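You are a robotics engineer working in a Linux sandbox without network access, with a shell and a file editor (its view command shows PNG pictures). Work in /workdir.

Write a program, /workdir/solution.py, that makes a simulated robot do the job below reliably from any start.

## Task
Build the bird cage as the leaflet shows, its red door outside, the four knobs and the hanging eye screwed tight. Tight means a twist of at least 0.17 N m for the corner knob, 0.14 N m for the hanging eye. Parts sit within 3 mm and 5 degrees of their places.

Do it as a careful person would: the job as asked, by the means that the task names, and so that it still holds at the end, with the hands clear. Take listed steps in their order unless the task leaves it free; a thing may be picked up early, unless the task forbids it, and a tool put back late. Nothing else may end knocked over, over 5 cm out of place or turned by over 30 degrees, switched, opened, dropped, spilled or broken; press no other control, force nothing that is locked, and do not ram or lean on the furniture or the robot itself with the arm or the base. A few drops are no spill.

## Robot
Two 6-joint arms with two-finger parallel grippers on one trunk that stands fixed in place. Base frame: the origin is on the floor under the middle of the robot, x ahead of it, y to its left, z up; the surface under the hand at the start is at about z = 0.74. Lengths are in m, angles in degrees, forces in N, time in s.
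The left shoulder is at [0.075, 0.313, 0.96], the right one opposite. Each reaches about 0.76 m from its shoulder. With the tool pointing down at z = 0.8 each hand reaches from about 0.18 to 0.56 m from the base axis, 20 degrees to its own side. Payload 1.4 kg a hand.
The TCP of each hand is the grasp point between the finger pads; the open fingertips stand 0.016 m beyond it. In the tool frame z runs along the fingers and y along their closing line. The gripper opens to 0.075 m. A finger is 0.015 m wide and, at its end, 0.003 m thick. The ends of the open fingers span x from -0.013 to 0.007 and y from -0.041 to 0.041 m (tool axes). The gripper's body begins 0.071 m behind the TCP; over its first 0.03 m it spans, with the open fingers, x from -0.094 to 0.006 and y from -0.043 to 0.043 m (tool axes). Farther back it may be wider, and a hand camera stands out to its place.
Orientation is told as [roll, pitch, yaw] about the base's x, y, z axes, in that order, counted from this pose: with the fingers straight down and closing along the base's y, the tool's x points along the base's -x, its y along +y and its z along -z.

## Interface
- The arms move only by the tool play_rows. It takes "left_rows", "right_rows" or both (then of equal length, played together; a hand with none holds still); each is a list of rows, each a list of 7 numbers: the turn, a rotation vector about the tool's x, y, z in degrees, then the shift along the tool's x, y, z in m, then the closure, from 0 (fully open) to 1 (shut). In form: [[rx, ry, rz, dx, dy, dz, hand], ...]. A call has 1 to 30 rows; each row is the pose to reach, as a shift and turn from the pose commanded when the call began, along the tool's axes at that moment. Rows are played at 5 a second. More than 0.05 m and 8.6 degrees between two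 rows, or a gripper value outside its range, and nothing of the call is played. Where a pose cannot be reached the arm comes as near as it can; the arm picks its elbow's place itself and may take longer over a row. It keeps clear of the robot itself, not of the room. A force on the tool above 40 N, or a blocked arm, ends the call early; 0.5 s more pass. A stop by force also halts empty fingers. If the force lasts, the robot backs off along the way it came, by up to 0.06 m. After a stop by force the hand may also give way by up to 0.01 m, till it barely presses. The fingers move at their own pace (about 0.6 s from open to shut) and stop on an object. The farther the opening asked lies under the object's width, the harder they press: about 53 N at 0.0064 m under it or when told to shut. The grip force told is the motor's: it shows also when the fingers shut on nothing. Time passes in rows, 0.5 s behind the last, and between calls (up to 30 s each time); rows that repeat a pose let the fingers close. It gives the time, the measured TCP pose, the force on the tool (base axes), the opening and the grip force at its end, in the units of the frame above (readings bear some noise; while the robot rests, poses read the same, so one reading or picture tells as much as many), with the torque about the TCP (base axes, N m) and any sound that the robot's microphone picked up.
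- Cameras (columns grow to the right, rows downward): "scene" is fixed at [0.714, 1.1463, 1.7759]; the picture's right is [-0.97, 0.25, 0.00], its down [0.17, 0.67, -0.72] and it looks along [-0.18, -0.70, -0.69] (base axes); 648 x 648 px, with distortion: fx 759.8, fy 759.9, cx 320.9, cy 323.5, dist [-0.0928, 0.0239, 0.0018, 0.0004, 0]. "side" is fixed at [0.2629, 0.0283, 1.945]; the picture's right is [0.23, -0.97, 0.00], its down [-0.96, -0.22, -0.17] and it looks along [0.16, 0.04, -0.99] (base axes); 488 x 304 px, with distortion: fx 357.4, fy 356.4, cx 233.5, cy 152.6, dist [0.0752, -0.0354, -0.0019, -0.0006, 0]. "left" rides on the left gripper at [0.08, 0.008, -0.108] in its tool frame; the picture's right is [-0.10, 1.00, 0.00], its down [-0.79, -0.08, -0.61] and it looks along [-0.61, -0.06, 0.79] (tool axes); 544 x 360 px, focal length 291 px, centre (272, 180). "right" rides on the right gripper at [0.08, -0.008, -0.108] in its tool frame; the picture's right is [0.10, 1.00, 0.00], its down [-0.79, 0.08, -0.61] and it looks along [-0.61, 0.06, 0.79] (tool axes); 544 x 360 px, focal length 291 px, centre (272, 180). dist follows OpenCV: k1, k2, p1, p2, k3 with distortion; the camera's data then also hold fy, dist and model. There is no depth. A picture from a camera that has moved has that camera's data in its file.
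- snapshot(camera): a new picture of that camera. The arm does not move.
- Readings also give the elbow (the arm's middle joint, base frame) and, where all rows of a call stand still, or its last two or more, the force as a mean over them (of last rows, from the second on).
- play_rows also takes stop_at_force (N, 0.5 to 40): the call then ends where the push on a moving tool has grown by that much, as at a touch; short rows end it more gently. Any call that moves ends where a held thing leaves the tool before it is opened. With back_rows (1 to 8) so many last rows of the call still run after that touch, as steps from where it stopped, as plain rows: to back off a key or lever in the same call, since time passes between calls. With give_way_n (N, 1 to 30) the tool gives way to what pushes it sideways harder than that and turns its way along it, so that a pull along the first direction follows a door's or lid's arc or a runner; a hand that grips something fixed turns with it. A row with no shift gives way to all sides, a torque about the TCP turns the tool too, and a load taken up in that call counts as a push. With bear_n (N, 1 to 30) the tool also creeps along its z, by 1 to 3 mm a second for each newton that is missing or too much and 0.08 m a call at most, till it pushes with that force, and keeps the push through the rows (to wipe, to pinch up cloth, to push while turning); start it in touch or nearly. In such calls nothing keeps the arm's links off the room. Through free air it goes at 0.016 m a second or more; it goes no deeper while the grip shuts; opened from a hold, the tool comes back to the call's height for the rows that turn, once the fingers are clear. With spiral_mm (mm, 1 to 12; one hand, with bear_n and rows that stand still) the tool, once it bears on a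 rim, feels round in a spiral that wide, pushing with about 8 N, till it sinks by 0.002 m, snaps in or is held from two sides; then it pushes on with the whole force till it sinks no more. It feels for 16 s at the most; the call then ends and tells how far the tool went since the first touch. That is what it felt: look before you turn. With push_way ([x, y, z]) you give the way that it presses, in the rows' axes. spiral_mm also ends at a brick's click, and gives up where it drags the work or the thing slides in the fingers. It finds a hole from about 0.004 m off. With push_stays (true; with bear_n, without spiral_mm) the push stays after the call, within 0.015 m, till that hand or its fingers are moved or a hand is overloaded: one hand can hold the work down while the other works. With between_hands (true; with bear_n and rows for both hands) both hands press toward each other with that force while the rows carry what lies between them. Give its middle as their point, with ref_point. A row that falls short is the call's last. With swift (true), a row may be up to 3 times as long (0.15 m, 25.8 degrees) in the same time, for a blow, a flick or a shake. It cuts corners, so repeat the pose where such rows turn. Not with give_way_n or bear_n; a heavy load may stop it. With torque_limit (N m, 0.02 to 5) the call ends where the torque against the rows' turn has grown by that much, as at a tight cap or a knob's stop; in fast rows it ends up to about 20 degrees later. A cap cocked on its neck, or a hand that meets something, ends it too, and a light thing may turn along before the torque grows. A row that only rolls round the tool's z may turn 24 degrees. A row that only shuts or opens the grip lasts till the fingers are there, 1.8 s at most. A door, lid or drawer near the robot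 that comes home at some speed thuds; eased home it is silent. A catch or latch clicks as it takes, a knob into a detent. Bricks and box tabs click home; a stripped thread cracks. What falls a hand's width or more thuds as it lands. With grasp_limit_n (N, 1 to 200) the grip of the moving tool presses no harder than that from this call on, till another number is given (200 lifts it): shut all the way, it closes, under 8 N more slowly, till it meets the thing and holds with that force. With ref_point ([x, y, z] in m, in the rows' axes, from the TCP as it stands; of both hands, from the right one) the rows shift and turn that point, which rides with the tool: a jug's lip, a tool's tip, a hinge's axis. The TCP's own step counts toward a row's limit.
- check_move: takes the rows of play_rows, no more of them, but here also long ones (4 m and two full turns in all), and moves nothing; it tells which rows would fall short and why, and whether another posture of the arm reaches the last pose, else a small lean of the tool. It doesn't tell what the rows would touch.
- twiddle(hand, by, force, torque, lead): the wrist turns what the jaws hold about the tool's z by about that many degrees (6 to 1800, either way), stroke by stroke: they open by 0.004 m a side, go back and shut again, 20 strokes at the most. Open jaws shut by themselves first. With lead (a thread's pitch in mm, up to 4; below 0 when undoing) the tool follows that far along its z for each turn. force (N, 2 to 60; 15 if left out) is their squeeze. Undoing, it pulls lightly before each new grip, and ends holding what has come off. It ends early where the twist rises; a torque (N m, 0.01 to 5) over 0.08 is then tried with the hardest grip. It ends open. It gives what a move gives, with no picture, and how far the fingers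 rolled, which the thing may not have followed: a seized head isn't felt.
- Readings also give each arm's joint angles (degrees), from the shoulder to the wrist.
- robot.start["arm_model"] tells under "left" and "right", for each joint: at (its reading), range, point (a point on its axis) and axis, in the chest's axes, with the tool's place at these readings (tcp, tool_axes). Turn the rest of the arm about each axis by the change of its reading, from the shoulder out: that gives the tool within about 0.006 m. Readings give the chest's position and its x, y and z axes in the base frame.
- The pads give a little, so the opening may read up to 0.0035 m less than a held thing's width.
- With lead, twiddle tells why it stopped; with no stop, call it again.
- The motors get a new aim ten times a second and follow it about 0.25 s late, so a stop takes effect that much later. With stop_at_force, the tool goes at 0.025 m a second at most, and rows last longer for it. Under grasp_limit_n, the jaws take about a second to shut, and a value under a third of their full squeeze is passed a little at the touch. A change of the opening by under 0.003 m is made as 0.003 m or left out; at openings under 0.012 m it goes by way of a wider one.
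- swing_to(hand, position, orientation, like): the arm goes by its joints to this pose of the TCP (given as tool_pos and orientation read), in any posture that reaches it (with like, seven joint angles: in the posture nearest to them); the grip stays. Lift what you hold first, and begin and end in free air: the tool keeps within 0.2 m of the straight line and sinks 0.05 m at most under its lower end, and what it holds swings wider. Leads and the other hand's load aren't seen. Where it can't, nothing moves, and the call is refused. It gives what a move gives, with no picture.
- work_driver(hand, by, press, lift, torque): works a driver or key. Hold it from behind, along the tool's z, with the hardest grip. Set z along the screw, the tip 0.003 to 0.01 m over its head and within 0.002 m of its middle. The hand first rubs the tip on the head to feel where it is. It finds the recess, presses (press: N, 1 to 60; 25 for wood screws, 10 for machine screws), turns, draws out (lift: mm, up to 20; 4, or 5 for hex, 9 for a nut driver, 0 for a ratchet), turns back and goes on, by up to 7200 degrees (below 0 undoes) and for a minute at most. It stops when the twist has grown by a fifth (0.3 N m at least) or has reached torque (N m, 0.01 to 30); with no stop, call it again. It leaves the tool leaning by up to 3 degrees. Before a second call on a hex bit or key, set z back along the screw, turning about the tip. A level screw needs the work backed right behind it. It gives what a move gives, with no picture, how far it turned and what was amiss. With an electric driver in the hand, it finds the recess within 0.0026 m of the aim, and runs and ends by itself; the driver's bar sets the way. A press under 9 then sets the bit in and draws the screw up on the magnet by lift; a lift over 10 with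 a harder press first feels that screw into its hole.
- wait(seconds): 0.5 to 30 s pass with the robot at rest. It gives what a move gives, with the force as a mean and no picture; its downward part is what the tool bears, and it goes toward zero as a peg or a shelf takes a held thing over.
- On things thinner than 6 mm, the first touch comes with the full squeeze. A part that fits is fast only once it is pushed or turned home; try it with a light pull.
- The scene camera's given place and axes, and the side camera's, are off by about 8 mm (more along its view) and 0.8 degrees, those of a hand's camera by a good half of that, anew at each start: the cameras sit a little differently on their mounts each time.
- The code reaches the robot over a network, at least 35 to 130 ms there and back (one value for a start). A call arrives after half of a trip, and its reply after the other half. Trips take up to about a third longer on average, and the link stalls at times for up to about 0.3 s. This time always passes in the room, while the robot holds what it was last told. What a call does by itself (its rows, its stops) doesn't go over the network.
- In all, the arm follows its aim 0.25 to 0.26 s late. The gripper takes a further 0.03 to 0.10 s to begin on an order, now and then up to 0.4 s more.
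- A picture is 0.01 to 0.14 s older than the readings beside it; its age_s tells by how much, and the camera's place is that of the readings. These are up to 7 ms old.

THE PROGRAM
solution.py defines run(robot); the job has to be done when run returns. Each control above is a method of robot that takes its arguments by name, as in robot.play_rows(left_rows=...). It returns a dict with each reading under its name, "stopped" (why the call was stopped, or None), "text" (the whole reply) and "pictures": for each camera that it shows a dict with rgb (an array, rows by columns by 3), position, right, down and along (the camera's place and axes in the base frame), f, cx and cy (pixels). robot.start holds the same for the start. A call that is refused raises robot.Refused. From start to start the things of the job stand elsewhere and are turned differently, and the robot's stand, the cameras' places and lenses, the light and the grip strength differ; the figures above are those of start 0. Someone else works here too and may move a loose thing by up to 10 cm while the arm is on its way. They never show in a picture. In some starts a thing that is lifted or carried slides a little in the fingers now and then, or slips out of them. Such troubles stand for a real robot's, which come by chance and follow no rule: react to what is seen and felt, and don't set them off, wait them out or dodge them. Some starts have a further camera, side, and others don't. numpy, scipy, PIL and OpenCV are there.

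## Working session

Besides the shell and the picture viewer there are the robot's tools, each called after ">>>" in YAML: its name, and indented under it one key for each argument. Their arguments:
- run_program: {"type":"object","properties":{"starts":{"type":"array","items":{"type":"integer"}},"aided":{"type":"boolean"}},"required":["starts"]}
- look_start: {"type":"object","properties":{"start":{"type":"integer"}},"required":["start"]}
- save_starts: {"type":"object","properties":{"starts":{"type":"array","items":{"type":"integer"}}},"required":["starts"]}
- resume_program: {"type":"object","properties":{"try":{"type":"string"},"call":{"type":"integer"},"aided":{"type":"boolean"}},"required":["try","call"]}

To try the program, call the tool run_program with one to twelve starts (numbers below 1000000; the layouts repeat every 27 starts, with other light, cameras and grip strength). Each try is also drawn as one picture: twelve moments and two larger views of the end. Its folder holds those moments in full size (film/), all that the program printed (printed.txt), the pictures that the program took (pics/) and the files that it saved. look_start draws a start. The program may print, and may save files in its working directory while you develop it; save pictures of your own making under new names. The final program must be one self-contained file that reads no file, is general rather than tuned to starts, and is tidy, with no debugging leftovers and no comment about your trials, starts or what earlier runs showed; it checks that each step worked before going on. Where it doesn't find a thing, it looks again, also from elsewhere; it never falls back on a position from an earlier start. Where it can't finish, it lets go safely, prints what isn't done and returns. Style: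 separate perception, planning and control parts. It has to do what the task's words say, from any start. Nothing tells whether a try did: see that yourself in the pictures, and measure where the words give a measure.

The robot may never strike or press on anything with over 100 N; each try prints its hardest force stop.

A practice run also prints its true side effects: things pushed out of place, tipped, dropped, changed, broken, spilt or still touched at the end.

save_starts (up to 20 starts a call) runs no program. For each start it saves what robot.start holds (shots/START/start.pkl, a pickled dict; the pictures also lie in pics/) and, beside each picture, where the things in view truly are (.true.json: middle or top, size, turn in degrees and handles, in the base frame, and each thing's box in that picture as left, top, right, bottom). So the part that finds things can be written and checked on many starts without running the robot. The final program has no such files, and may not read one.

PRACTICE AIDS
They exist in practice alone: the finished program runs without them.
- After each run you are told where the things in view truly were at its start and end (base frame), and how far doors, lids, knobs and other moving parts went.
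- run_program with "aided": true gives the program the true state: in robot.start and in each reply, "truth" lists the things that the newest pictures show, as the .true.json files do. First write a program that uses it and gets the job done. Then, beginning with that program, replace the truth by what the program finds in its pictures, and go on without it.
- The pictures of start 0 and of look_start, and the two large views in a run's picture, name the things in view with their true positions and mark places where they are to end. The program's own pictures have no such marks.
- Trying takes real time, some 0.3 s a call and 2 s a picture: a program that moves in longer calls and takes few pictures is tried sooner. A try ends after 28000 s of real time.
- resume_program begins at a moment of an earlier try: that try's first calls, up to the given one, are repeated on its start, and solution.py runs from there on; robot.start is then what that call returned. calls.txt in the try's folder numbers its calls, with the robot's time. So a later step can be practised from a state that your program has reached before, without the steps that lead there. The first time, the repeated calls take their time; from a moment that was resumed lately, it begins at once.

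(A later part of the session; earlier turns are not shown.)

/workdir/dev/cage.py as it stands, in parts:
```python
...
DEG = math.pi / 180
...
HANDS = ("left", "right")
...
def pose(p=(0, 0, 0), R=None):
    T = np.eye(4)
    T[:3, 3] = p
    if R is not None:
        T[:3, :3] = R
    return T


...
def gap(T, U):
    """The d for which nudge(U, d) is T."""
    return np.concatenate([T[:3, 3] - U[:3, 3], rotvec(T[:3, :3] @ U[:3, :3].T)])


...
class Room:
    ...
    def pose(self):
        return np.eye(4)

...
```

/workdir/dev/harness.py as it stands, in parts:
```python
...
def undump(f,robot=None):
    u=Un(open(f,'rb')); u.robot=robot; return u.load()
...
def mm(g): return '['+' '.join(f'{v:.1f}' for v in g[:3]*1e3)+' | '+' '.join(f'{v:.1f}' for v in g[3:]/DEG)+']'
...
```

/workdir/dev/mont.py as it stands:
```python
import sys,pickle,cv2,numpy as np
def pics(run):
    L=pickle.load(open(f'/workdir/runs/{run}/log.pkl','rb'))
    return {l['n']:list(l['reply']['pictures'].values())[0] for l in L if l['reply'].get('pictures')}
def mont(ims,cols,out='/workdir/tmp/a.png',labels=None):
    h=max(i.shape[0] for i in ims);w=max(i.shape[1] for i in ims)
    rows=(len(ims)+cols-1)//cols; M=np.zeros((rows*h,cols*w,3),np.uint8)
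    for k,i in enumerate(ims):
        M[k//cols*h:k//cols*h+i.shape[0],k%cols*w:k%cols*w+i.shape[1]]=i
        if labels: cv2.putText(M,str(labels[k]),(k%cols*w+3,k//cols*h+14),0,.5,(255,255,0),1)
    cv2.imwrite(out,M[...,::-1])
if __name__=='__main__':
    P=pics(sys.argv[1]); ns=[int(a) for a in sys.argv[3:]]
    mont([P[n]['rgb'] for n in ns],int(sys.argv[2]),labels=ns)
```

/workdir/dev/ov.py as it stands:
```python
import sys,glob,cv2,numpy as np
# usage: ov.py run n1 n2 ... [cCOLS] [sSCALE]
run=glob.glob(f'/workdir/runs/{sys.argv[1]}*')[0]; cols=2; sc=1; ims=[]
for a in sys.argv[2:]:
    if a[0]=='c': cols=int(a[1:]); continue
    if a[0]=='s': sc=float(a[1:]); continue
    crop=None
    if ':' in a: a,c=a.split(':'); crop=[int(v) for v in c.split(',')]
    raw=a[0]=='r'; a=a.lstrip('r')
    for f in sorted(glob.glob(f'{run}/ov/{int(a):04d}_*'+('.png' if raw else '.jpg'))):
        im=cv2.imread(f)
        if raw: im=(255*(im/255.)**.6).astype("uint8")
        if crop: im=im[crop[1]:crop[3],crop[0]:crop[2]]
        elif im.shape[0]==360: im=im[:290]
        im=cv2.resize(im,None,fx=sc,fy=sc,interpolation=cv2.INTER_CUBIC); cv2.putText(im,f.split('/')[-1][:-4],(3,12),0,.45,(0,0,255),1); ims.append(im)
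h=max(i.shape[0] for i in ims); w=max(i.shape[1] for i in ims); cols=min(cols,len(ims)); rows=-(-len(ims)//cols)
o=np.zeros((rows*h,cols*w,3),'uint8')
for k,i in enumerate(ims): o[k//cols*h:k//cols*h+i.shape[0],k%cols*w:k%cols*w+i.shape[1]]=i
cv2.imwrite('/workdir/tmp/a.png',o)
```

View /workdir/tmp/a.png

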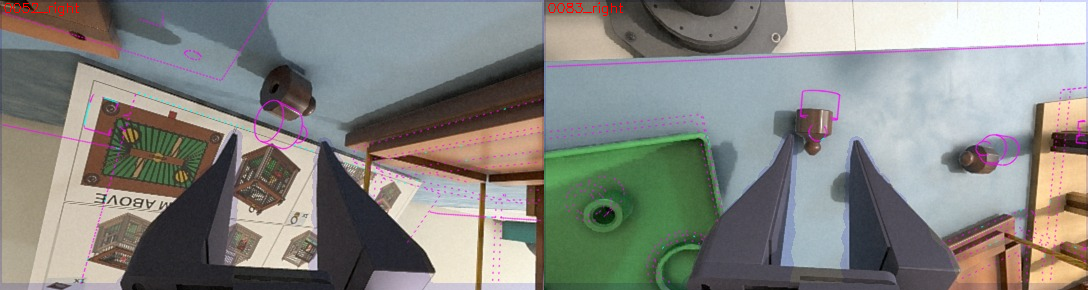

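```bash
cd /workdir/dev; grep 'see' ../runs/035_start28/log.txt | cut -c9-200 | head -36; cat ../src/d_see.py
```

```text
6 scene rack:0.43 long:0.46 short1:0.25 doorway:0.31 short2:0.31 post4:0.34 post2:0.35 post1:0.29 post3:0.41 perch1:0.39 perch2:0.46 table:0.57
6 side long:0.41 table:0.40 short2:0.39 rack:0.56 doorway:0.26 short1:0.27 post4:0.33 post3:0.39 post2:0.41 post1:0.45 perch2:0.19 perch1:0.25
6 scene leaflet:0.18 tray:0.51 base:0.53 roof:0.76
6 side leaflet:0.47 base:0.42 roof:0.51 tray:0.55
9 left base:0.36 rack:0.21 roof:0.40 leaflet:0.56 post1:0.25 post2:0.09 tray:0.37 short2:0.36 short1:0.24 table:0.00
13 left rack:0.60 perch2:0.21 perch1:0.40 short1:0.35 post3:0.20 table:0.63 short2:0.30 post2:0.17 post1:0.21 doorway:0.05 post4:0.25
15 left roof:0.15 tray:0.38 base:0.29 leaflet:0.07 table:0.00
18 left base:0.49 doorway:0.31 rack:0.43 short1:0.34 short2:0.37 post2:0.34 leaflet:0.71 post3:0.25 long:0.57 post4:0.15 post1:0.47 table:0.00 perch1:0.39
22 left table:0.65 rack:0.54 long:0.49 perch2:0.52 short1:0.22 doorway:0.31 short2:0.29
24 left rack:0.40 perch1:0.41 table:0.57 post4:0.24 perch2:0.38 short1:0.35 post3:0.19
27 left tray:0.30 roof:0.14 leaflet:0.14 table:0.00 base:0.44
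31 right roof:0.59 table:0.87 tray:0.28
33 right roof:0.11 leaflet:0.06 tray:0.24 table:0.74
36 right tray:0.11 roof:0.20 table:0.64
39 right roof:0.03 table:0.73 tray:0.03 leaflet:0.25
41 right tray:0.08 base:0.26 roof:0.01 table:0.25 leaflet:0.40
43 right table:0.40
45 right roof:0.02 leaflet:0.32 tray:0.11 base:0.17 table:0.29
47 scene 
47 side 
50 right table:0.09 base:0.07 leaflet:0.27 long:0.22 rack:0.43 roof:0.02 knob1:0.19 knob3:0.20
52 right base:0.09 leaflet:0.32 table:0.15 knob3:0.19 roof:0.02 knob1:0.08
55 left base:0.44 rack:0.47 roof:0.02 leaflet:0.73 tray:0.50 table:0.68 cup1:0.44 knob4:0.55
57 left base:0.40 rack:0.56 knob4:0.42 roof:0.02 leaflet:0.81
59 left base:0.34 rack:0.29 knob4:0.43 roof:0.00
61 left base:0.40 roof:0.01 table:0.48 leaflet:0.54
67 right roof:0.01 leaflet:0.13 base:0.03 tray:0.32 knob3:0.16
69 right leaflet:0.40 roof:0.01 base:0.12 long:0.23 tray:0.07 knob3:0.14 rack:0.12
71 scene rack:0.44 table:0.55 leaflet:0.35 base:0.47 long:0.50 tray:0.55 short1:0.27 doorway:0.32 short2:0.33 post4:0.33 post2:0.40 post3:0.40 post1:0.40 perch1:0.40 perch2:0.45 roof:0.03 eye:
72 side leaflet:0.46 base:0.41 table:0.41 long:0.41 roof:0.02 short2:0.39 rack:0.56 doorway:0.25 short1:0.28 tray:0.55 door:0.30 post4:0.31 post3:0.39 post2:0.41 cup2:0.43 post1:0.45 cup1:0.38
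74 right base:0.06 leaflet:0.26 table:0.03 rack:0.45 long:0.30 knob3:0.20 roof:0.02 knob1:0.50
76 right base:0.08 table:0.08 leaflet:0.22 rack:0.24 knob3:0.21 long:0.29 roof:0.06 knob1:0.19
83 right table:0.19 tray:0.12 knob4:0.03 base:0.08 rack:0.01 post1:0.05 knob2:0.15
86 left tray:0.30 rack:0.27 table:0.00 base:0.37 short2:0.18 short1:0.27 post1:0.33 doorway:0.24 long:0.29 knob4:0.53 post2:0.14 post3:0.18 post4:0.25 roof:0.03
90 left base:0.29 table:0.01 tray:0.35 knob4:0.37 rack:0.39 roof:0.02 post1:0.47
94 left base:0.31 rack:0.38 table:0.00 knob4:0.60 tray:0.25 post1:0.33 short1:0.35 leaflet:0.52

# ---------------------------------------------------------------------------- perception: edges

# For each material: its tone, and how much that varies in brightness, in saturation and in hue.
TONES, TONE_SPREADS = np.hsplit(np.array([
    (4.7, 0.08, -0.12, 0.7, 0.3, 0.2), (4.85, -0.14, 0.06, 0.45, 0.09, 0.04), (4.5, 0.42, -0.37, 0.4, 0.14, 0.06),
    (3.85, 0.32, -0.24, 0.4, 0.15, 0.08), (4.9, 0.25, -0.42, 0.4, 0.09, 0.05), (4.85, 0.21, -0.31, 0.4, 0.1, 0.05),
    (4.45, 0.25, -0.75, 0.5, 0.28, 0.08), (4.4, -0.64, -0.6, 0.4, 0.16, 0.08), (4.45, 0.17, -1.05, 0.45, 0.35, 0.08),
    (4.5, 0.86, -0.14, 0.4, 0.2, 0.07), (3.9, 0.03, -0.06, 0.5, 0.08, 0.06), (5.2, 0.05, -0.1, 0.4, 0.08, 0.06),
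    (3.4, 0.2, -0.15, 0.5, 0.2, 0.1)]), 2)
GREY = np.array([0.03, -0.08])
PALM_ROW = 283


def tone(rgb):
    """Log brightness and two log colour ratios: light and colour cast only add to these."""
    logs = np.log(rgb + 12.0)
    return np.stack([logs @ (0.3, 0.5, 0.2), logs[..., 0] - logs[..., 1], logs[..., 2] - logs[..., 1]], -1)


class Picture:
    """A picture free of distortion, with the place that the robot gives for its camera."""

    def __init__(self, data):
        self.f, self.centre = float(data["f"]), np.array([data["cx"], data["cy"]], float) - 0.5
        self.rgb = np.asarray(data["rgb"])
        self.height, self.width = self.rgb.shape[:2]
        valid = np.ones((self.height, self.width), np.uint8)
        if data.get("dist") is not None:
            K = np.array([[self.f, 0, self.centre[0]], [0, self.f, self.centre[1]], [0, 0, 1]])
            given = K.copy()
            given[1, 1] = data.get("fy", self.f)
            maps = cv2.initUndistortRectifyMap(given, np.array(data["dist"], float), None, K,
                                               (self.width, self.height), cv2.CV_32FC1)
            self.rgb = cv2.remap(self.rgb, *maps, cv2.INTER_CUBIC)
            valid = cv2.remap(valid, *maps, cv2.INTER_NEAREST)
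        self.sight = cv2.erode(valid, np.ones((5, 5), np.uint8), borderValue=0) * np.float32(99)
        self.smooth = cv2.GaussianBlur(self.rgb.astype(np.float32), (0, 0), 0.6)
        axes = np.array([data["right"], data["down"], data["along"]], float).T
        self.given = pose(data["position"], Rotation.from_matrix(axes).as_matrix())

    def project(self, points):
        """Pixels of points given in the camera's frame."""
        return points[..., :2] / np.maximum(points[..., 2:], 1e-3) * self.f + self.centre

    def rays(self, pixels):
        flat = (np.asarray(pixels, float) - self.centre) / self.f
        return np.concatenate([flat, np.ones_like(flat[..., :1])], -1)

    def hide(self, centres, radii):
        """Notes that balls of the robot, given in the camera's frame, block the sight."""
        blocked = np.full_like(self.sight, 99)
        distances, angles = np.linalg.norm(centres, axis=1), np.arange(12) * math.pi / 6
        for i in np.argsort(-distances):
            if centres[i, 2] > 0.4 * distances[i]:
                size = 1.04 * radii[i] + 1.5 * distances[i] / self.f
                rim = centres[i] + size * np.column_stack([np.cos(angles), np.sin(angles)]) @ align(EZ, centres[i]).T[:2]
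                cv2.fillConvexPoly(blocked, np.round(self.project(rim)).clip(-3000, 3000).astype(np.int32), centres[i, 2])
        self.sight = np.minimum(self.sight, blocked)

    def shows(self, pixels, depth):
        """Whether points at these pixels and depths are in the picture and not behind the robot."""
        u, v = np.round(pixels).astype(int).T
        inside = (u >= 0) & (v >= 0) & (u < self.width) & (v < self.height)
        return inside & (self.sight[v * inside, u * inside] > depth)


class Tracer:
    """Casts a picture's rays at shapes whose poses are given in the camera's frame."""

    def __init__(self, picture, placed):
        self.picture = picture
        self.first = np.cumsum([0] + [len(s.kind) for s, _ in placed])
        self.R = np.concatenate([T[:3, :3] @ s.R for s, T in placed])
        self.origin = -np.einsum("nji,nj->ni", self.R, np.vstack([apply(T, s.centre) for s, T in placed]))
        self.kind, self.half, self.bore, self.material = (
            np.concatenate([getattr(s, name) for s, _ in placed]) for name in ("kind", "half", "bore", "material"))
        corners = np.concatenate([apply(T, s.corners) for s, T in placed])
        pixels = picture.project(corners)
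        self.lo, self.hi = pixels.min(1), pixels.max(1)
        self.ahead = corners[..., 2].max(1) > 0

    def cast(self, pixels):
        """For each pixel the solid that is hit (-1 for none), its depth and the normal there."""
        near = (self.hi >= pixels.min(0, initial=9999)) & (self.lo <= pixels.max(0, initial=0))
        live = np.flatnonzero(self.ahead & near.all(1))
        lo, hi, u, v = self.lo[live], self.hi[live], pixels[:, :1], pixels[:, 1:]
        ray, j = np.nonzero((u >= lo[:, 0]) & (u <= hi[:, 0]) & (v >= lo[:, 1]) & (v <= hi[:, 1]))
        j = live[j]
        o, half, kind = self.origin[j], self.half[j], self.kind[j]
        d = np.einsum("nji,nj->ni", self.R[j], self.picture.rays(pixels)[ray]) + 1e-12
        enter, leave = (-np.sign(d) * half - o) / d, (np.sign(d) * half - o) / d
        near, far = enter.max(1), leave.min(1)
        keep = np.flatnonzero((near < far) & (near > 0))
        ray, j, o, d, half, kind, near, far = (a[keep] for a in (ray, j, o, d, half, kind, near, far))
        face = enter[keep].argmax(1)
        normal = np.eye(3)[face] * -np.sign(d)
        k = np.flatnonzero(kind != BOX)
        flat = np.where((kind[k] == TUBE)[:, None], (1.0, 1.0, 0.0), 1.0)
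        of, df = o[k] * flat, d[k] * flat
        a, b, c = (df * df).sum(1), (of * df).sum(1), (of * of).sum(1)
        outer, inner = b * b - a * (c - half[k, 0] ** 2), b * b - a * (c - self.bore[j[k]] ** 2)
        t_in, t_out = (-b - np.sqrt(np.abs(outer))) / a, (-b + np.sqrt(np.abs(outer))) / a
        t = np.maximum(near[k], t_in)
        hollow = (inner > 0) & (np.abs(t + b / a) < np.sqrt(np.abs(inner)) / a)
        t = np.where(hollow, (-b + np.sqrt(np.abs(inner))) / a, t)
        curved, radial = t > near[k], (of + t[:, None] * df) * np.where(hollow, -1, 1)[:, None]
        normal[k[curved]] = radial[curved] / np.linalg.norm(radial[curved], axis=1, keepdims=True)
        near[k] = np.where((outer > 0) & (t < np.minimum(far[k], t_out)), t, np.inf)
        order = np.argsort(-near)
        order = order[np.isfinite(near[order])]
        best = np.full(len(pixels), -1)
        best[ray[order]] = order
        hit = best >= 0
        solid, depth, normals = np.full(len(pixels), -1), np.full(len(pixels), 9.0), np.zeros((len(pixels), 3))
        solid[hit], depth[hit] = j[best[hit]], near[best[hit]]
        normals[hit] = np.einsum("nij,nj->ni", self.R[solid[hit]], normal[best[hit]])
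        return solid, depth, normals

    def render(self):
        """The material and the depth at each pixel."""
        height, width = self.picture.height, self.picture.width
        material, depth = np.zeros((height // 2, width // 2), np.uint8), np.zeros((height // 2, width // 2), np.float32)
        for top, left in itertools.product(range(0, height // 2, 40), range(0, width // 2, 40)):
            v, u = np.mgrid[top:min(top + 40, height // 2), left:min(left + 40, width // 2)].reshape(2, -1)
            solid, depth[v, u], _ = self.cast(np.column_stack([u, v]) * 2 + 0.5)
            material[v, u] = np.where(solid >= 0, self.material[solid], UNKNOWN)
        return [cv2.resize(image, (width, height), interpolation=cv2.INTER_NEAREST) for image in (material, depth)]


class Marks:
    """Points on the visible edges of placed shapes, with the steps of tone expected across them."""

    def __init__(self, picture, placed, chosen):
        self.picture = picture
        columns = [self.scatter(i, *placed[i]) for i in chosen]
        self.body, self.solid, self.point, run, self.inset = map(np.concatenate, zip(*columns))
        self.aim(run)
        self.keep(picture.shows(self.pixel, self.point[:, 2]))
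        self.sort_out(Tracer(picture, placed))
        self.point += self.inset
        self.pixel = picture.project(self.point)

    def scatter(self, index, shape, T):
        """Marks at even spacing along the part of a shape's outline that lies in the picture."""
        A, B, solid, facing, inset = shape.outline(inv(T)[:3, 3])
        a, b = apply(T, A), apply(T, B)
        f, w, h = self.picture.f, self.picture.width * 0.52, self.picture.height * 0.52
        start, end = np.zeros(len(A)), np.ones(len(A))
        for plane, least in (((0, 0, 1), 0.02), ((f, 0, w), 0), ((-f, 0, w), 0), ((0, f, h), 0), ((0, -f, h), 0)):
            da, db = a @ plane - least, b @ plane - least
            cut = da / (da - db + 1e-12)
            start, end = np.where(da < 0, np.maximum(start, cut), start), np.where(db < 0, np.minimum(end, cut), end)
            facing = facing & ((da > 0) | (db > 0))
        first, last = (a + (b - a) * share[:, None] for share in (start, end))
        length = np.linalg.norm(self.picture.project(last) - self.picture.project(first), axis=1) * (facing & (end > start))
        spacing = np.clip(length.sum() / 250, 1.5, 7)
        count = (length / spacing + np.arange(len(A)) * 0.618 % 1).astype(int)
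        line = np.repeat(np.arange(len(A)), count)
        share = (np.arange(len(line)) - np.repeat(np.cumsum(count) - count, count) + 0.5) / count[line]
        share = share * first[line, 2] / (share * first[line, 2] + (1 - share) * last[line, 2])
        points = first[line] + (last - first)[line] * share[:, None]
        return np.full(len(line), index), solid[line], points, (b - a)[line], inset[line] @ T[:3, :3].T

    def aim(self, run):
        self.pixel = self.picture.project(self.point)
        along = self.picture.project(self.point + 1e-3 * run) - self.pixel
        self.normal = along[:, ::-1] * (1, -1) / (np.linalg.norm(along, axis=1, keepdims=True) + 1e-12)

    def keep(self, chosen):
        for name, value in list(vars(self).items()):
            if isinstance(value, np.ndarray):
                setattr(self, name, value[chosen])

    def sort_out(self, tracer):
        """Drops marks that are hidden or lie on no real edge."""
        n = len(self.pixel)
        reach = np.clip(0.0009 * self.picture.f / self.point[:, 2:], 0.35, 1.0)
        pixels = np.vstack([self.pixel - reach * self.normal, self.pixel + reach * self.normal])
        solid, depth, normal = tracer.cast(pixels)
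        material = np.where((solid >= 0) & self.picture.shows(pixels, depth), tracer.material[solid], UNKNOWN).reshape(2, n)
        own = solid.reshape(2, n) == tracer.first[self.body] + self.solid
        behind = depth.reshape(2, n) - self.point[:, 2]
        slack = 0.0015 + 3 * reach[:, 0] * self.point[:, 2] / self.picture.f
        visible = own.any(0) & (own | (behind > -slack)).all(0)
        crease = (normal[:n] * normal[n:]).sum(1) < 0.7
        apart = (~own & (behind > 0.004)).any(0)
        self.sides, self.outward = material.T, own[0] - 1.0 * own[1]
        self.keep(visible & (crease | apart | (material[0] != material[1])))

    def search(self, reach, count=4):
        """Along each mark's normal, the offsets of the likeliest edges and how well each fits."""
        step = 0.5 if reach <= 6 else 1.0
        margin = int(round(2 / step))
        offsets = np.arange(-int(reach / step) - margin, int(reach / step) + margin + 1) * step
        grid = self.pixel[:, None] + offsets[:, None] * self.normal[:, None]
        side = self.normal[:, None, ::-1] * (1.2, -1.2)
        strips = [cv2.remap(self.picture.smooth, (grid + k * side).astype(np.float32), None, cv2.INTER_LINEAR,
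                            borderMode=cv2.BORDER_REPLICATE) for k in (-1, 0, 1)]
        profile, lag = sum(strips) / 3, int(round(1 / step))
        slope = np.zeros(profile.shape[:2])
        slope[:, lag:-lag] = np.linalg.norm(profile[:, 2 * lag:] - profile[:, :-2 * lag], axis=2)
        inner = slope[:, margin:-margin]
        before, after = slope[:, margin - 1:-margin - 1], slope[:, margin + 1:-margin + 1]
        row, col = np.nonzero((inner > before) & (inner >= after) & (inner > 6))
        top, before, after = inner[row, col], before[row, col], after[row, col]
        offset = offsets[col + margin] + step * 0.5 * (before - after) / (before + after - 2 * top)
        first, second = profile[row, col], profile[row, col + 2 * margin]
        contrast = top / (np.linalg.norm(first + second, axis=1) / 2 + 60)
        aslant = np.linalg.norm(strips[2][row, col + margin] - strips[0][row, col + margin], axis=1) / (1.2 * top)
        fit = np.tanh(contrast / 0.15) * np.exp(-(aslant / 0.6) ** 2) * self.agreement(row, tone(second) - tone(first))
        fit *= self.picture.shows(grid[row, col + margin], self.point[row, 2])
        order = np.lexsort((-fit, row))
        rank = np.arange(len(row)) - np.searchsorted(row[order], row[order])
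        order, rank = order[rank < count], rank[rank < count]
        self.offsets, self.fits = np.zeros((2, len(self.pixel), count))
        self.offsets[row[order], rank], self.fits[row[order], rank] = offset[order], fit[order]

    def agreement(self, row, seen):
        """How well seen steps of tone agree with those between the materials on a mark's two sides."""
        sides = self.sides[row]
        scale = np.array([0.45, 0.12, 0.12])
        expected, seen = (TONES[sides[:, 1]] - TONES[sides[:, 0]]) / scale, seen / scale
        size = (expected ** 2).sum(1)
        share = np.clip((seen * expected).sum(1) / (size + 1e-9), 0.4, 1.4)
        miss = ((seen - share[:, None] * expected) ** 2).sum(1) / (1.5 + 0.06 * size)
        fit = np.exp(-0.5 * miss) * np.where(sides[:, 0] == sides[:, 1], 0.6, 1.0)
        return np.where((sides == UNKNOWN).any(1), 0.5, fit)

    def slopes(self, rows, origin):
        """How fast marks move along their normals, in pixels, as their body shifts and turns about a point."""
        point, normal = self.point[rows], self.normal[rows]
        pull = np.column_stack([normal, -(normal * point[:, :2]).sum(1) / point[:, 2]]) * self.picture.f / point[:, 2:]
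        return np.hstack([pull, np.cross(point - origin, pull)])

    def seek(self, slopes, mean, precision, reach, rng):
        """The move of the marks' body, within reach, that brings most of them onto edges."""
        rows = rng.permutation(len(slopes))[:300]
        slopes, metric = slopes[rows], slopes.T @ slopes / len(slopes)
        cells, moves = np.arange(-int(reach) - 1, int(reach) + 2), np.zeros((1, 6))
        for jitter in reach / 3 * np.array([1, 0.4, 0.25, 0.15, 0.1, 0.06]):
            near = (cells[:, None] - self.offsets[rows, None]) / max(min(jitter, reach / 6), 1)
            table = (self.fits[rows, None] / (1 + near ** 2)).max(2) * (np.abs(cells) <= reach)
            root = np.linalg.cholesky(np.linalg.inv(precision + 2 * metric / jitter ** 2))
            count = 1500 if len(moves) == 1 else 600
            moves = np.vstack([moves, moves[rng.integers(len(moves), size=count)] + rng.normal(size=(count, 6)) @ root.T])
            hits = np.clip(np.rint(moves @ slopes.T).astype(int) - cells[0], 0, len(cells) - 1)
            score = table[np.arange(len(rows)), hits].sum(1) - 0.25 * ((moves - mean) @ precision * (moves - mean)).sum(1)
            moves = moves[np.argsort(-score)[:25]]
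        return moves[0]

    def settle(self, rows, slopes, mean, precision, move, widths):
        """Robust least squares for the move of the marks' body; gives it with the edges' evidence."""
        offsets, fits, index = self.offsets[rows], self.fits[rows], np.arange(len(rows))
        scale = MM * self.picture.f / self.point[rows, 2]
        heading = np.floor(np.arctan2(*self.normal[rows].T) * 4 / math.pi + 0.5).astype(int) % 4
        edge = np.unique((self.body[rows] * 100 + self.solid[rows]) * 4 + heading, return_inverse=True)[1]
        swell = self.outward[rows] * np.hypot(0.3, 0.25 * scale)
        slopes, move = np.column_stack([slopes, swell]), np.append(move, 0)
        for width in widths:
            weights = fits / (1 + ((offsets - (slopes @ move)[:, None]) / width) ** 2) ** 2
            best = weights.argmax(1)
            weight = weights[index, best]
            trust = weight / (0.15 * width ** 2 + np.bincount(edge, weight)[edge] * (0.12 ** 2 + (0.1 * scale) ** 2))
            H, b = slopes.T @ (slopes * trust[:, None]), slopes.T @ (trust * offsets[index, best])
            H[6, 6] += 1
            sharpness, pull = H[:6, :6] - np.outer(H[6, :6], H[6, :6]) / H[6, 6], b[:6] - H[6, :6] * b[6] / H[6, 6]
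            move[:6] = np.linalg.solve(sharpness + precision, pull + precision @ mean)
            move[6] = (b[6] - H[6, :6] @ move[:6]) / H[6, 6]
        return Evidence(move[:6], sharpness, pull, self.support(rows, slopes @ move, 1 + 0.15 * scale), len(rows))

    def support(self, rows, shifts, width):
        """The share of the expected edges that are there."""
        found = (self.fits[rows] / (1 + ((self.offsets[rows] - shifts[:, None]) / width[:, None]) ** 2) ** 2).max(1)
        due = self.due(rows)
        return float((found * due).sum() / (due * np.maximum(due, 0.5)).sum())

    def due(self, rows):
        """How surely each mark's edge shows in a picture."""
        sides = self.sides[rows]
        return np.where(sides[:, 0] == sides[:, 1], 0.25, np.where((sides == UNKNOWN).any(1), 0.5, 1.0))


Evidence = collections.namedtuple("Evidence", "move sharpness pull support count")


class FingerMarks(Marks):
    """Marks on the outline of a hand's own open fingers, which are darker than what lies behind them."""

    def __init__(self, picture, tool, opening):
        self.picture, lines = picture, []
        z, front, back, thick, setback = FINGER[:-1].T * MM
        for k in PAIR:
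            outer = np.column_stack([front, k * (thick + opening / 2), z])
            inner = np.column_stack([back, k * (setback + opening / 2), z])
            lines += [(a, b, (0, k, 0)) for a, b in zip(outer, outer[1:])] + [(a, b, (0, -k, 0)) for a, b in zip(inner, inner[1:])]
            lines.append(((front[0], k * opening / 2, z[0]), outer[0], EZ))
        a, b, out = (np.repeat(column, 6, axis=0) for column in zip(*lines))
        local = a + (b - a) * (np.arange(len(a))[:, None] % 6 + 0.5) / 6
        self.point, self.solid, self.body = apply(tool, local), np.arange(len(a)) // 6, np.zeros(len(a), int)
        self.aim((b - a) @ tool[:3, :3].T)
        self.normal *= np.sign(((picture.project(apply(tool, local + MM * out)) - self.pixel) * self.normal).sum(1))[:, None]
        self.sides, self.outward = np.tile((BLACK, TABLE), (len(a), 1)), np.full(len(a), 0.3)

    def agreement(self, row, seen):
        return np.tanh(np.maximum(seen[:, 0], 0) / 0.4)


def fit_body(make_marks, T, covariance, reach, rng):
    """Fits a rigid body, from coarse to fine, whose pose in the camera's frame is expected to be T."""
    precision, guess = np.linalg.inv(covariance), T
    while True:
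        marks, mean, move = make_marks(guess), gap(T, guess), np.zeros(6)
        rows = np.arange(len(marks.pixel))
        if len(rows) < 6:
            return guess, None
        marks.search(reach, 6 if reach > 6 else 3)
        slopes = marks.slopes(rows, guess[:3, 3])
        if reach <= 4:
            return guess, marks.settle(rows, slopes, mean, precision, move, (1.5, 1.0, 0.8, 0.8))
        move = marks.seek(slopes, mean, precision, reach, rng)
        guess = nudge(guess, marks.settle(rows, slopes, mean, precision, move, np.full(3, max(reach / 10, 1))).move)
        reach = max(reach / 2.5, 4)
```

```bash
cd /workdir/dev; python ov.py 035_start28 c2 s1 27 31 33 36 39 41
```

```text
(no output)
```

View /workdir/tmp/a.png

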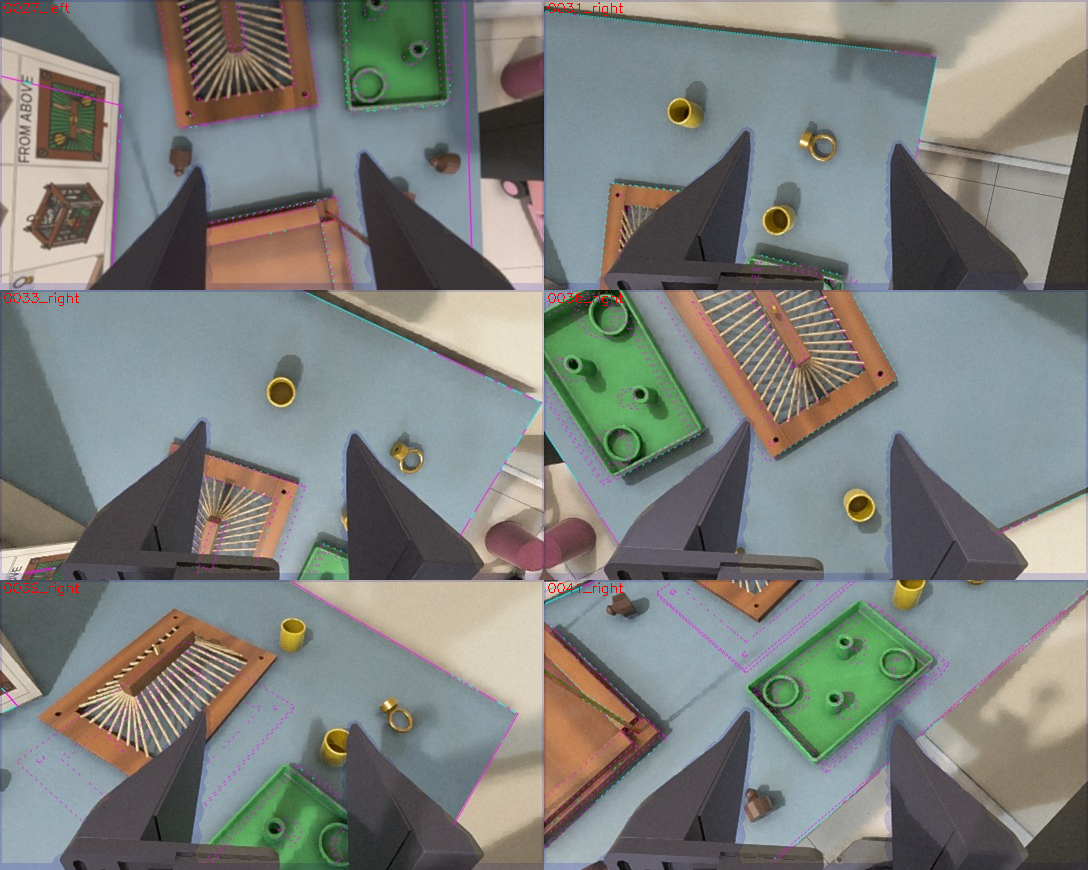

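```bash
cd /workdir/dev; for s in 27 28 29 30; do echo; echo == $s; grep 'see' ../runs/035_start$s/log.txt | grep -o '^    see [0-9]* [a-z]*\|table:[0-9.]*' | tr '\n' ' ' | sed 's/ *see /\n/g' | grep table | sed 's/ table:/:/; s/ left/L/; s/ right/R/' | tr '\n' ' ' | cut -c1-900; done; cat > t.py <<'E'
from env import *
for s,n in ((27,90),(28,47),(29,41),(30,38)):
    w=undump(f'/workdir/runs/035_start{s}/ck/{n}.pkl')
    print(s,mm(gap(w.things['table'].local,np.eye(4))),mm(gap(w.things['rack'].pose(),np.eye(4))),[ (h,(w.tools[h].errors[0]/DEG).round(1)) for h in HANDS])
E
echo; python t.py; python ov.py 035_start28 c2 s1 6 9 13 22 86
```

```text
== 27
6 scene:0.71 6 side:0.58 9L:0.84 11L:0.74 13L:0.84 15L:0.85 17L:0.93 24L:0.83 27R:0.79 30R:0.43 33R:0.83 35R:0.83 38R:0.69 41R:0.92 43R:0.65 46 scene:0.72 47 side:0.67 50L:0.90 54L:0.83 59L:0.71 62L:0.87 65L:0.78 67L:0.50 71L:0.88 75R:0.58 77R:0.79 79R:0.79 81R:0.59 83R:0.81 85R:0.46 87R:0.92 89 scene:0.72 90 side:0.67 93L:0.19 95L:0.19 101L:0.39 105L:0.47 108R:0.65 110R:0.72 114R:0.88 116R:0.31 120R:0.32 129R:0.43 131R:0.26 135R:0.25 137R:0.56 141R:0.57 144L:0.71 146L:0.74 150L:0.69  

== 28
6 scene:0.57 6 side:0.40 9L:0.00 13L:0.63 15L:0.00 18L:0.00 22L:0.65 24L:0.57 27L:0.00 31R:0.87 33R:0.74 36R:0.64 39R:0.73 41R:0.25 43R:0.40 45R:0.29 50R:0.09 52R:0.15 55L:0.68 61L:0.48 71 scene:0.55 72 side:0.41 74R:0.03 76R:0.08 83R:0.19 86L:0.00 90L:0.01 94L:0.00 99R:0.73 102 scene:0.55 103 side:0.40 105R:0.24 107R:0.37 115L:0.00 117L:0.00 121L:0.00 124L:0.15 128L:0.04 132L:0.19 134L:0.30 138L:0.18  

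== 29
6 scene:0.68 6 side:0.45 9L:0.58 11L:0.91 15L:0.57 17L:0.92 21L:0.72 23L:0.69 27R:0.87 29R:0.74 31R:0.78 33R:0.71 35R:0.59 37R:0.66 39R:0.74 44L:0.92 46L:0.87 50L:0.86 53L:0.95 57L:0.91 60R:0.87 62R:0.89 66R:0.86 68R:0.66 72R:0.53 75L:0.39 77L:0.37 81L:0.28 83L:0.46 87L:0.41 91R:0.80 93R:0.80 97R:0.85 99R:0.59 103R:0.52 106R:0.50 108R:0.52 112R:0.43 114R:0.51 118R:0.66 122L:0.79 124L:0.25 127L:0.13 130 scene:0.65 131 side:0.46 133R:0.55 136L:0.31 138L:0.29 142 scene:0.65 143 side:0.48 145R:0.36 148L:0.59 150L:0.39 154 scene:0.65 155 side:0.45 157R:0.45 159R:0.51 162L:0.26 165L:0.29 168 scene:0.65 169 side:0.46 171R:0.47 174L:0.43 176L:0.22 180 scene:0.65 181 side:0.46 183R:0.47 185R:0.47 187L:0.12 190L:0.30 194 scene:0.66 195 side:0.45 197R:0.49  

== 30
6 scene:0.69 6 side:0.51 8L:0.80 11L:0.82 13L:0.87 15L:0.60 19L:0.62 22L:0.89 25R:0.41 27R:0.02 29R:0.58 31R:0.61 33R:0.55 35R:0.33 37R:0.40 41R:0.19 43R:0.25 47R:0.30 49R:0.51 53R:0.50 56L:0.79 58L:0.81 62L:0.84 64L:0.08 68L:0.24 71L:0.33 73L:0.52 77L:0.53 79L:0.56 83L:0.41 86R:0.71 88R:0.61 92R:0.76  

27 [5.1 -265.2 0.0 | 0.0 0.0 -0.0] [625.1 426.0 740.0 | 0.0 0.1 0.1] [('left', array([ 0.4,  0.6, -0.4, -1.2,  1.5, -0.9])), ('right', array([-0.1,  0.3, -0.2, -3.7, -0. ,  1.1]))]
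28 [20.5 -261.0 -0.0 | -0.0 0.0 0.0] [631.3 379.6 740.0 | -0.0 0.0 -0.8] [('left', array([ 0.1, -0.1, -0.2,  6.5, -1.3,  1.1])), ('right', array([-0.4,  0.8, -1.1, -0.5,  1.5,  3.4]))]
29 [4.8 -264.6 -0.0 | -0.0 0.0 0.1] [623.3 282.9 740.0 | 0.0 0.0 0.1] [('left', array([ 0.1, -0.4, -0.1,  2.8, -0.1, -1.8])), ('right', array([ 0.1, -0.2,  0.2,  0. ,  0. ,  1. ]))]
30 [5.2 -265.7 0.0 | -0.0 0.0 -0.0] [627.0 331.8 740.0 | -0.0 0.1 -0.2] [('left', array([ 0.3,  0.7,  0.1, -0.4,  0. , -1.8])), ('right', array([-0.1, -0. , -0.5,  4.9,  2. , -4.2]))]
```

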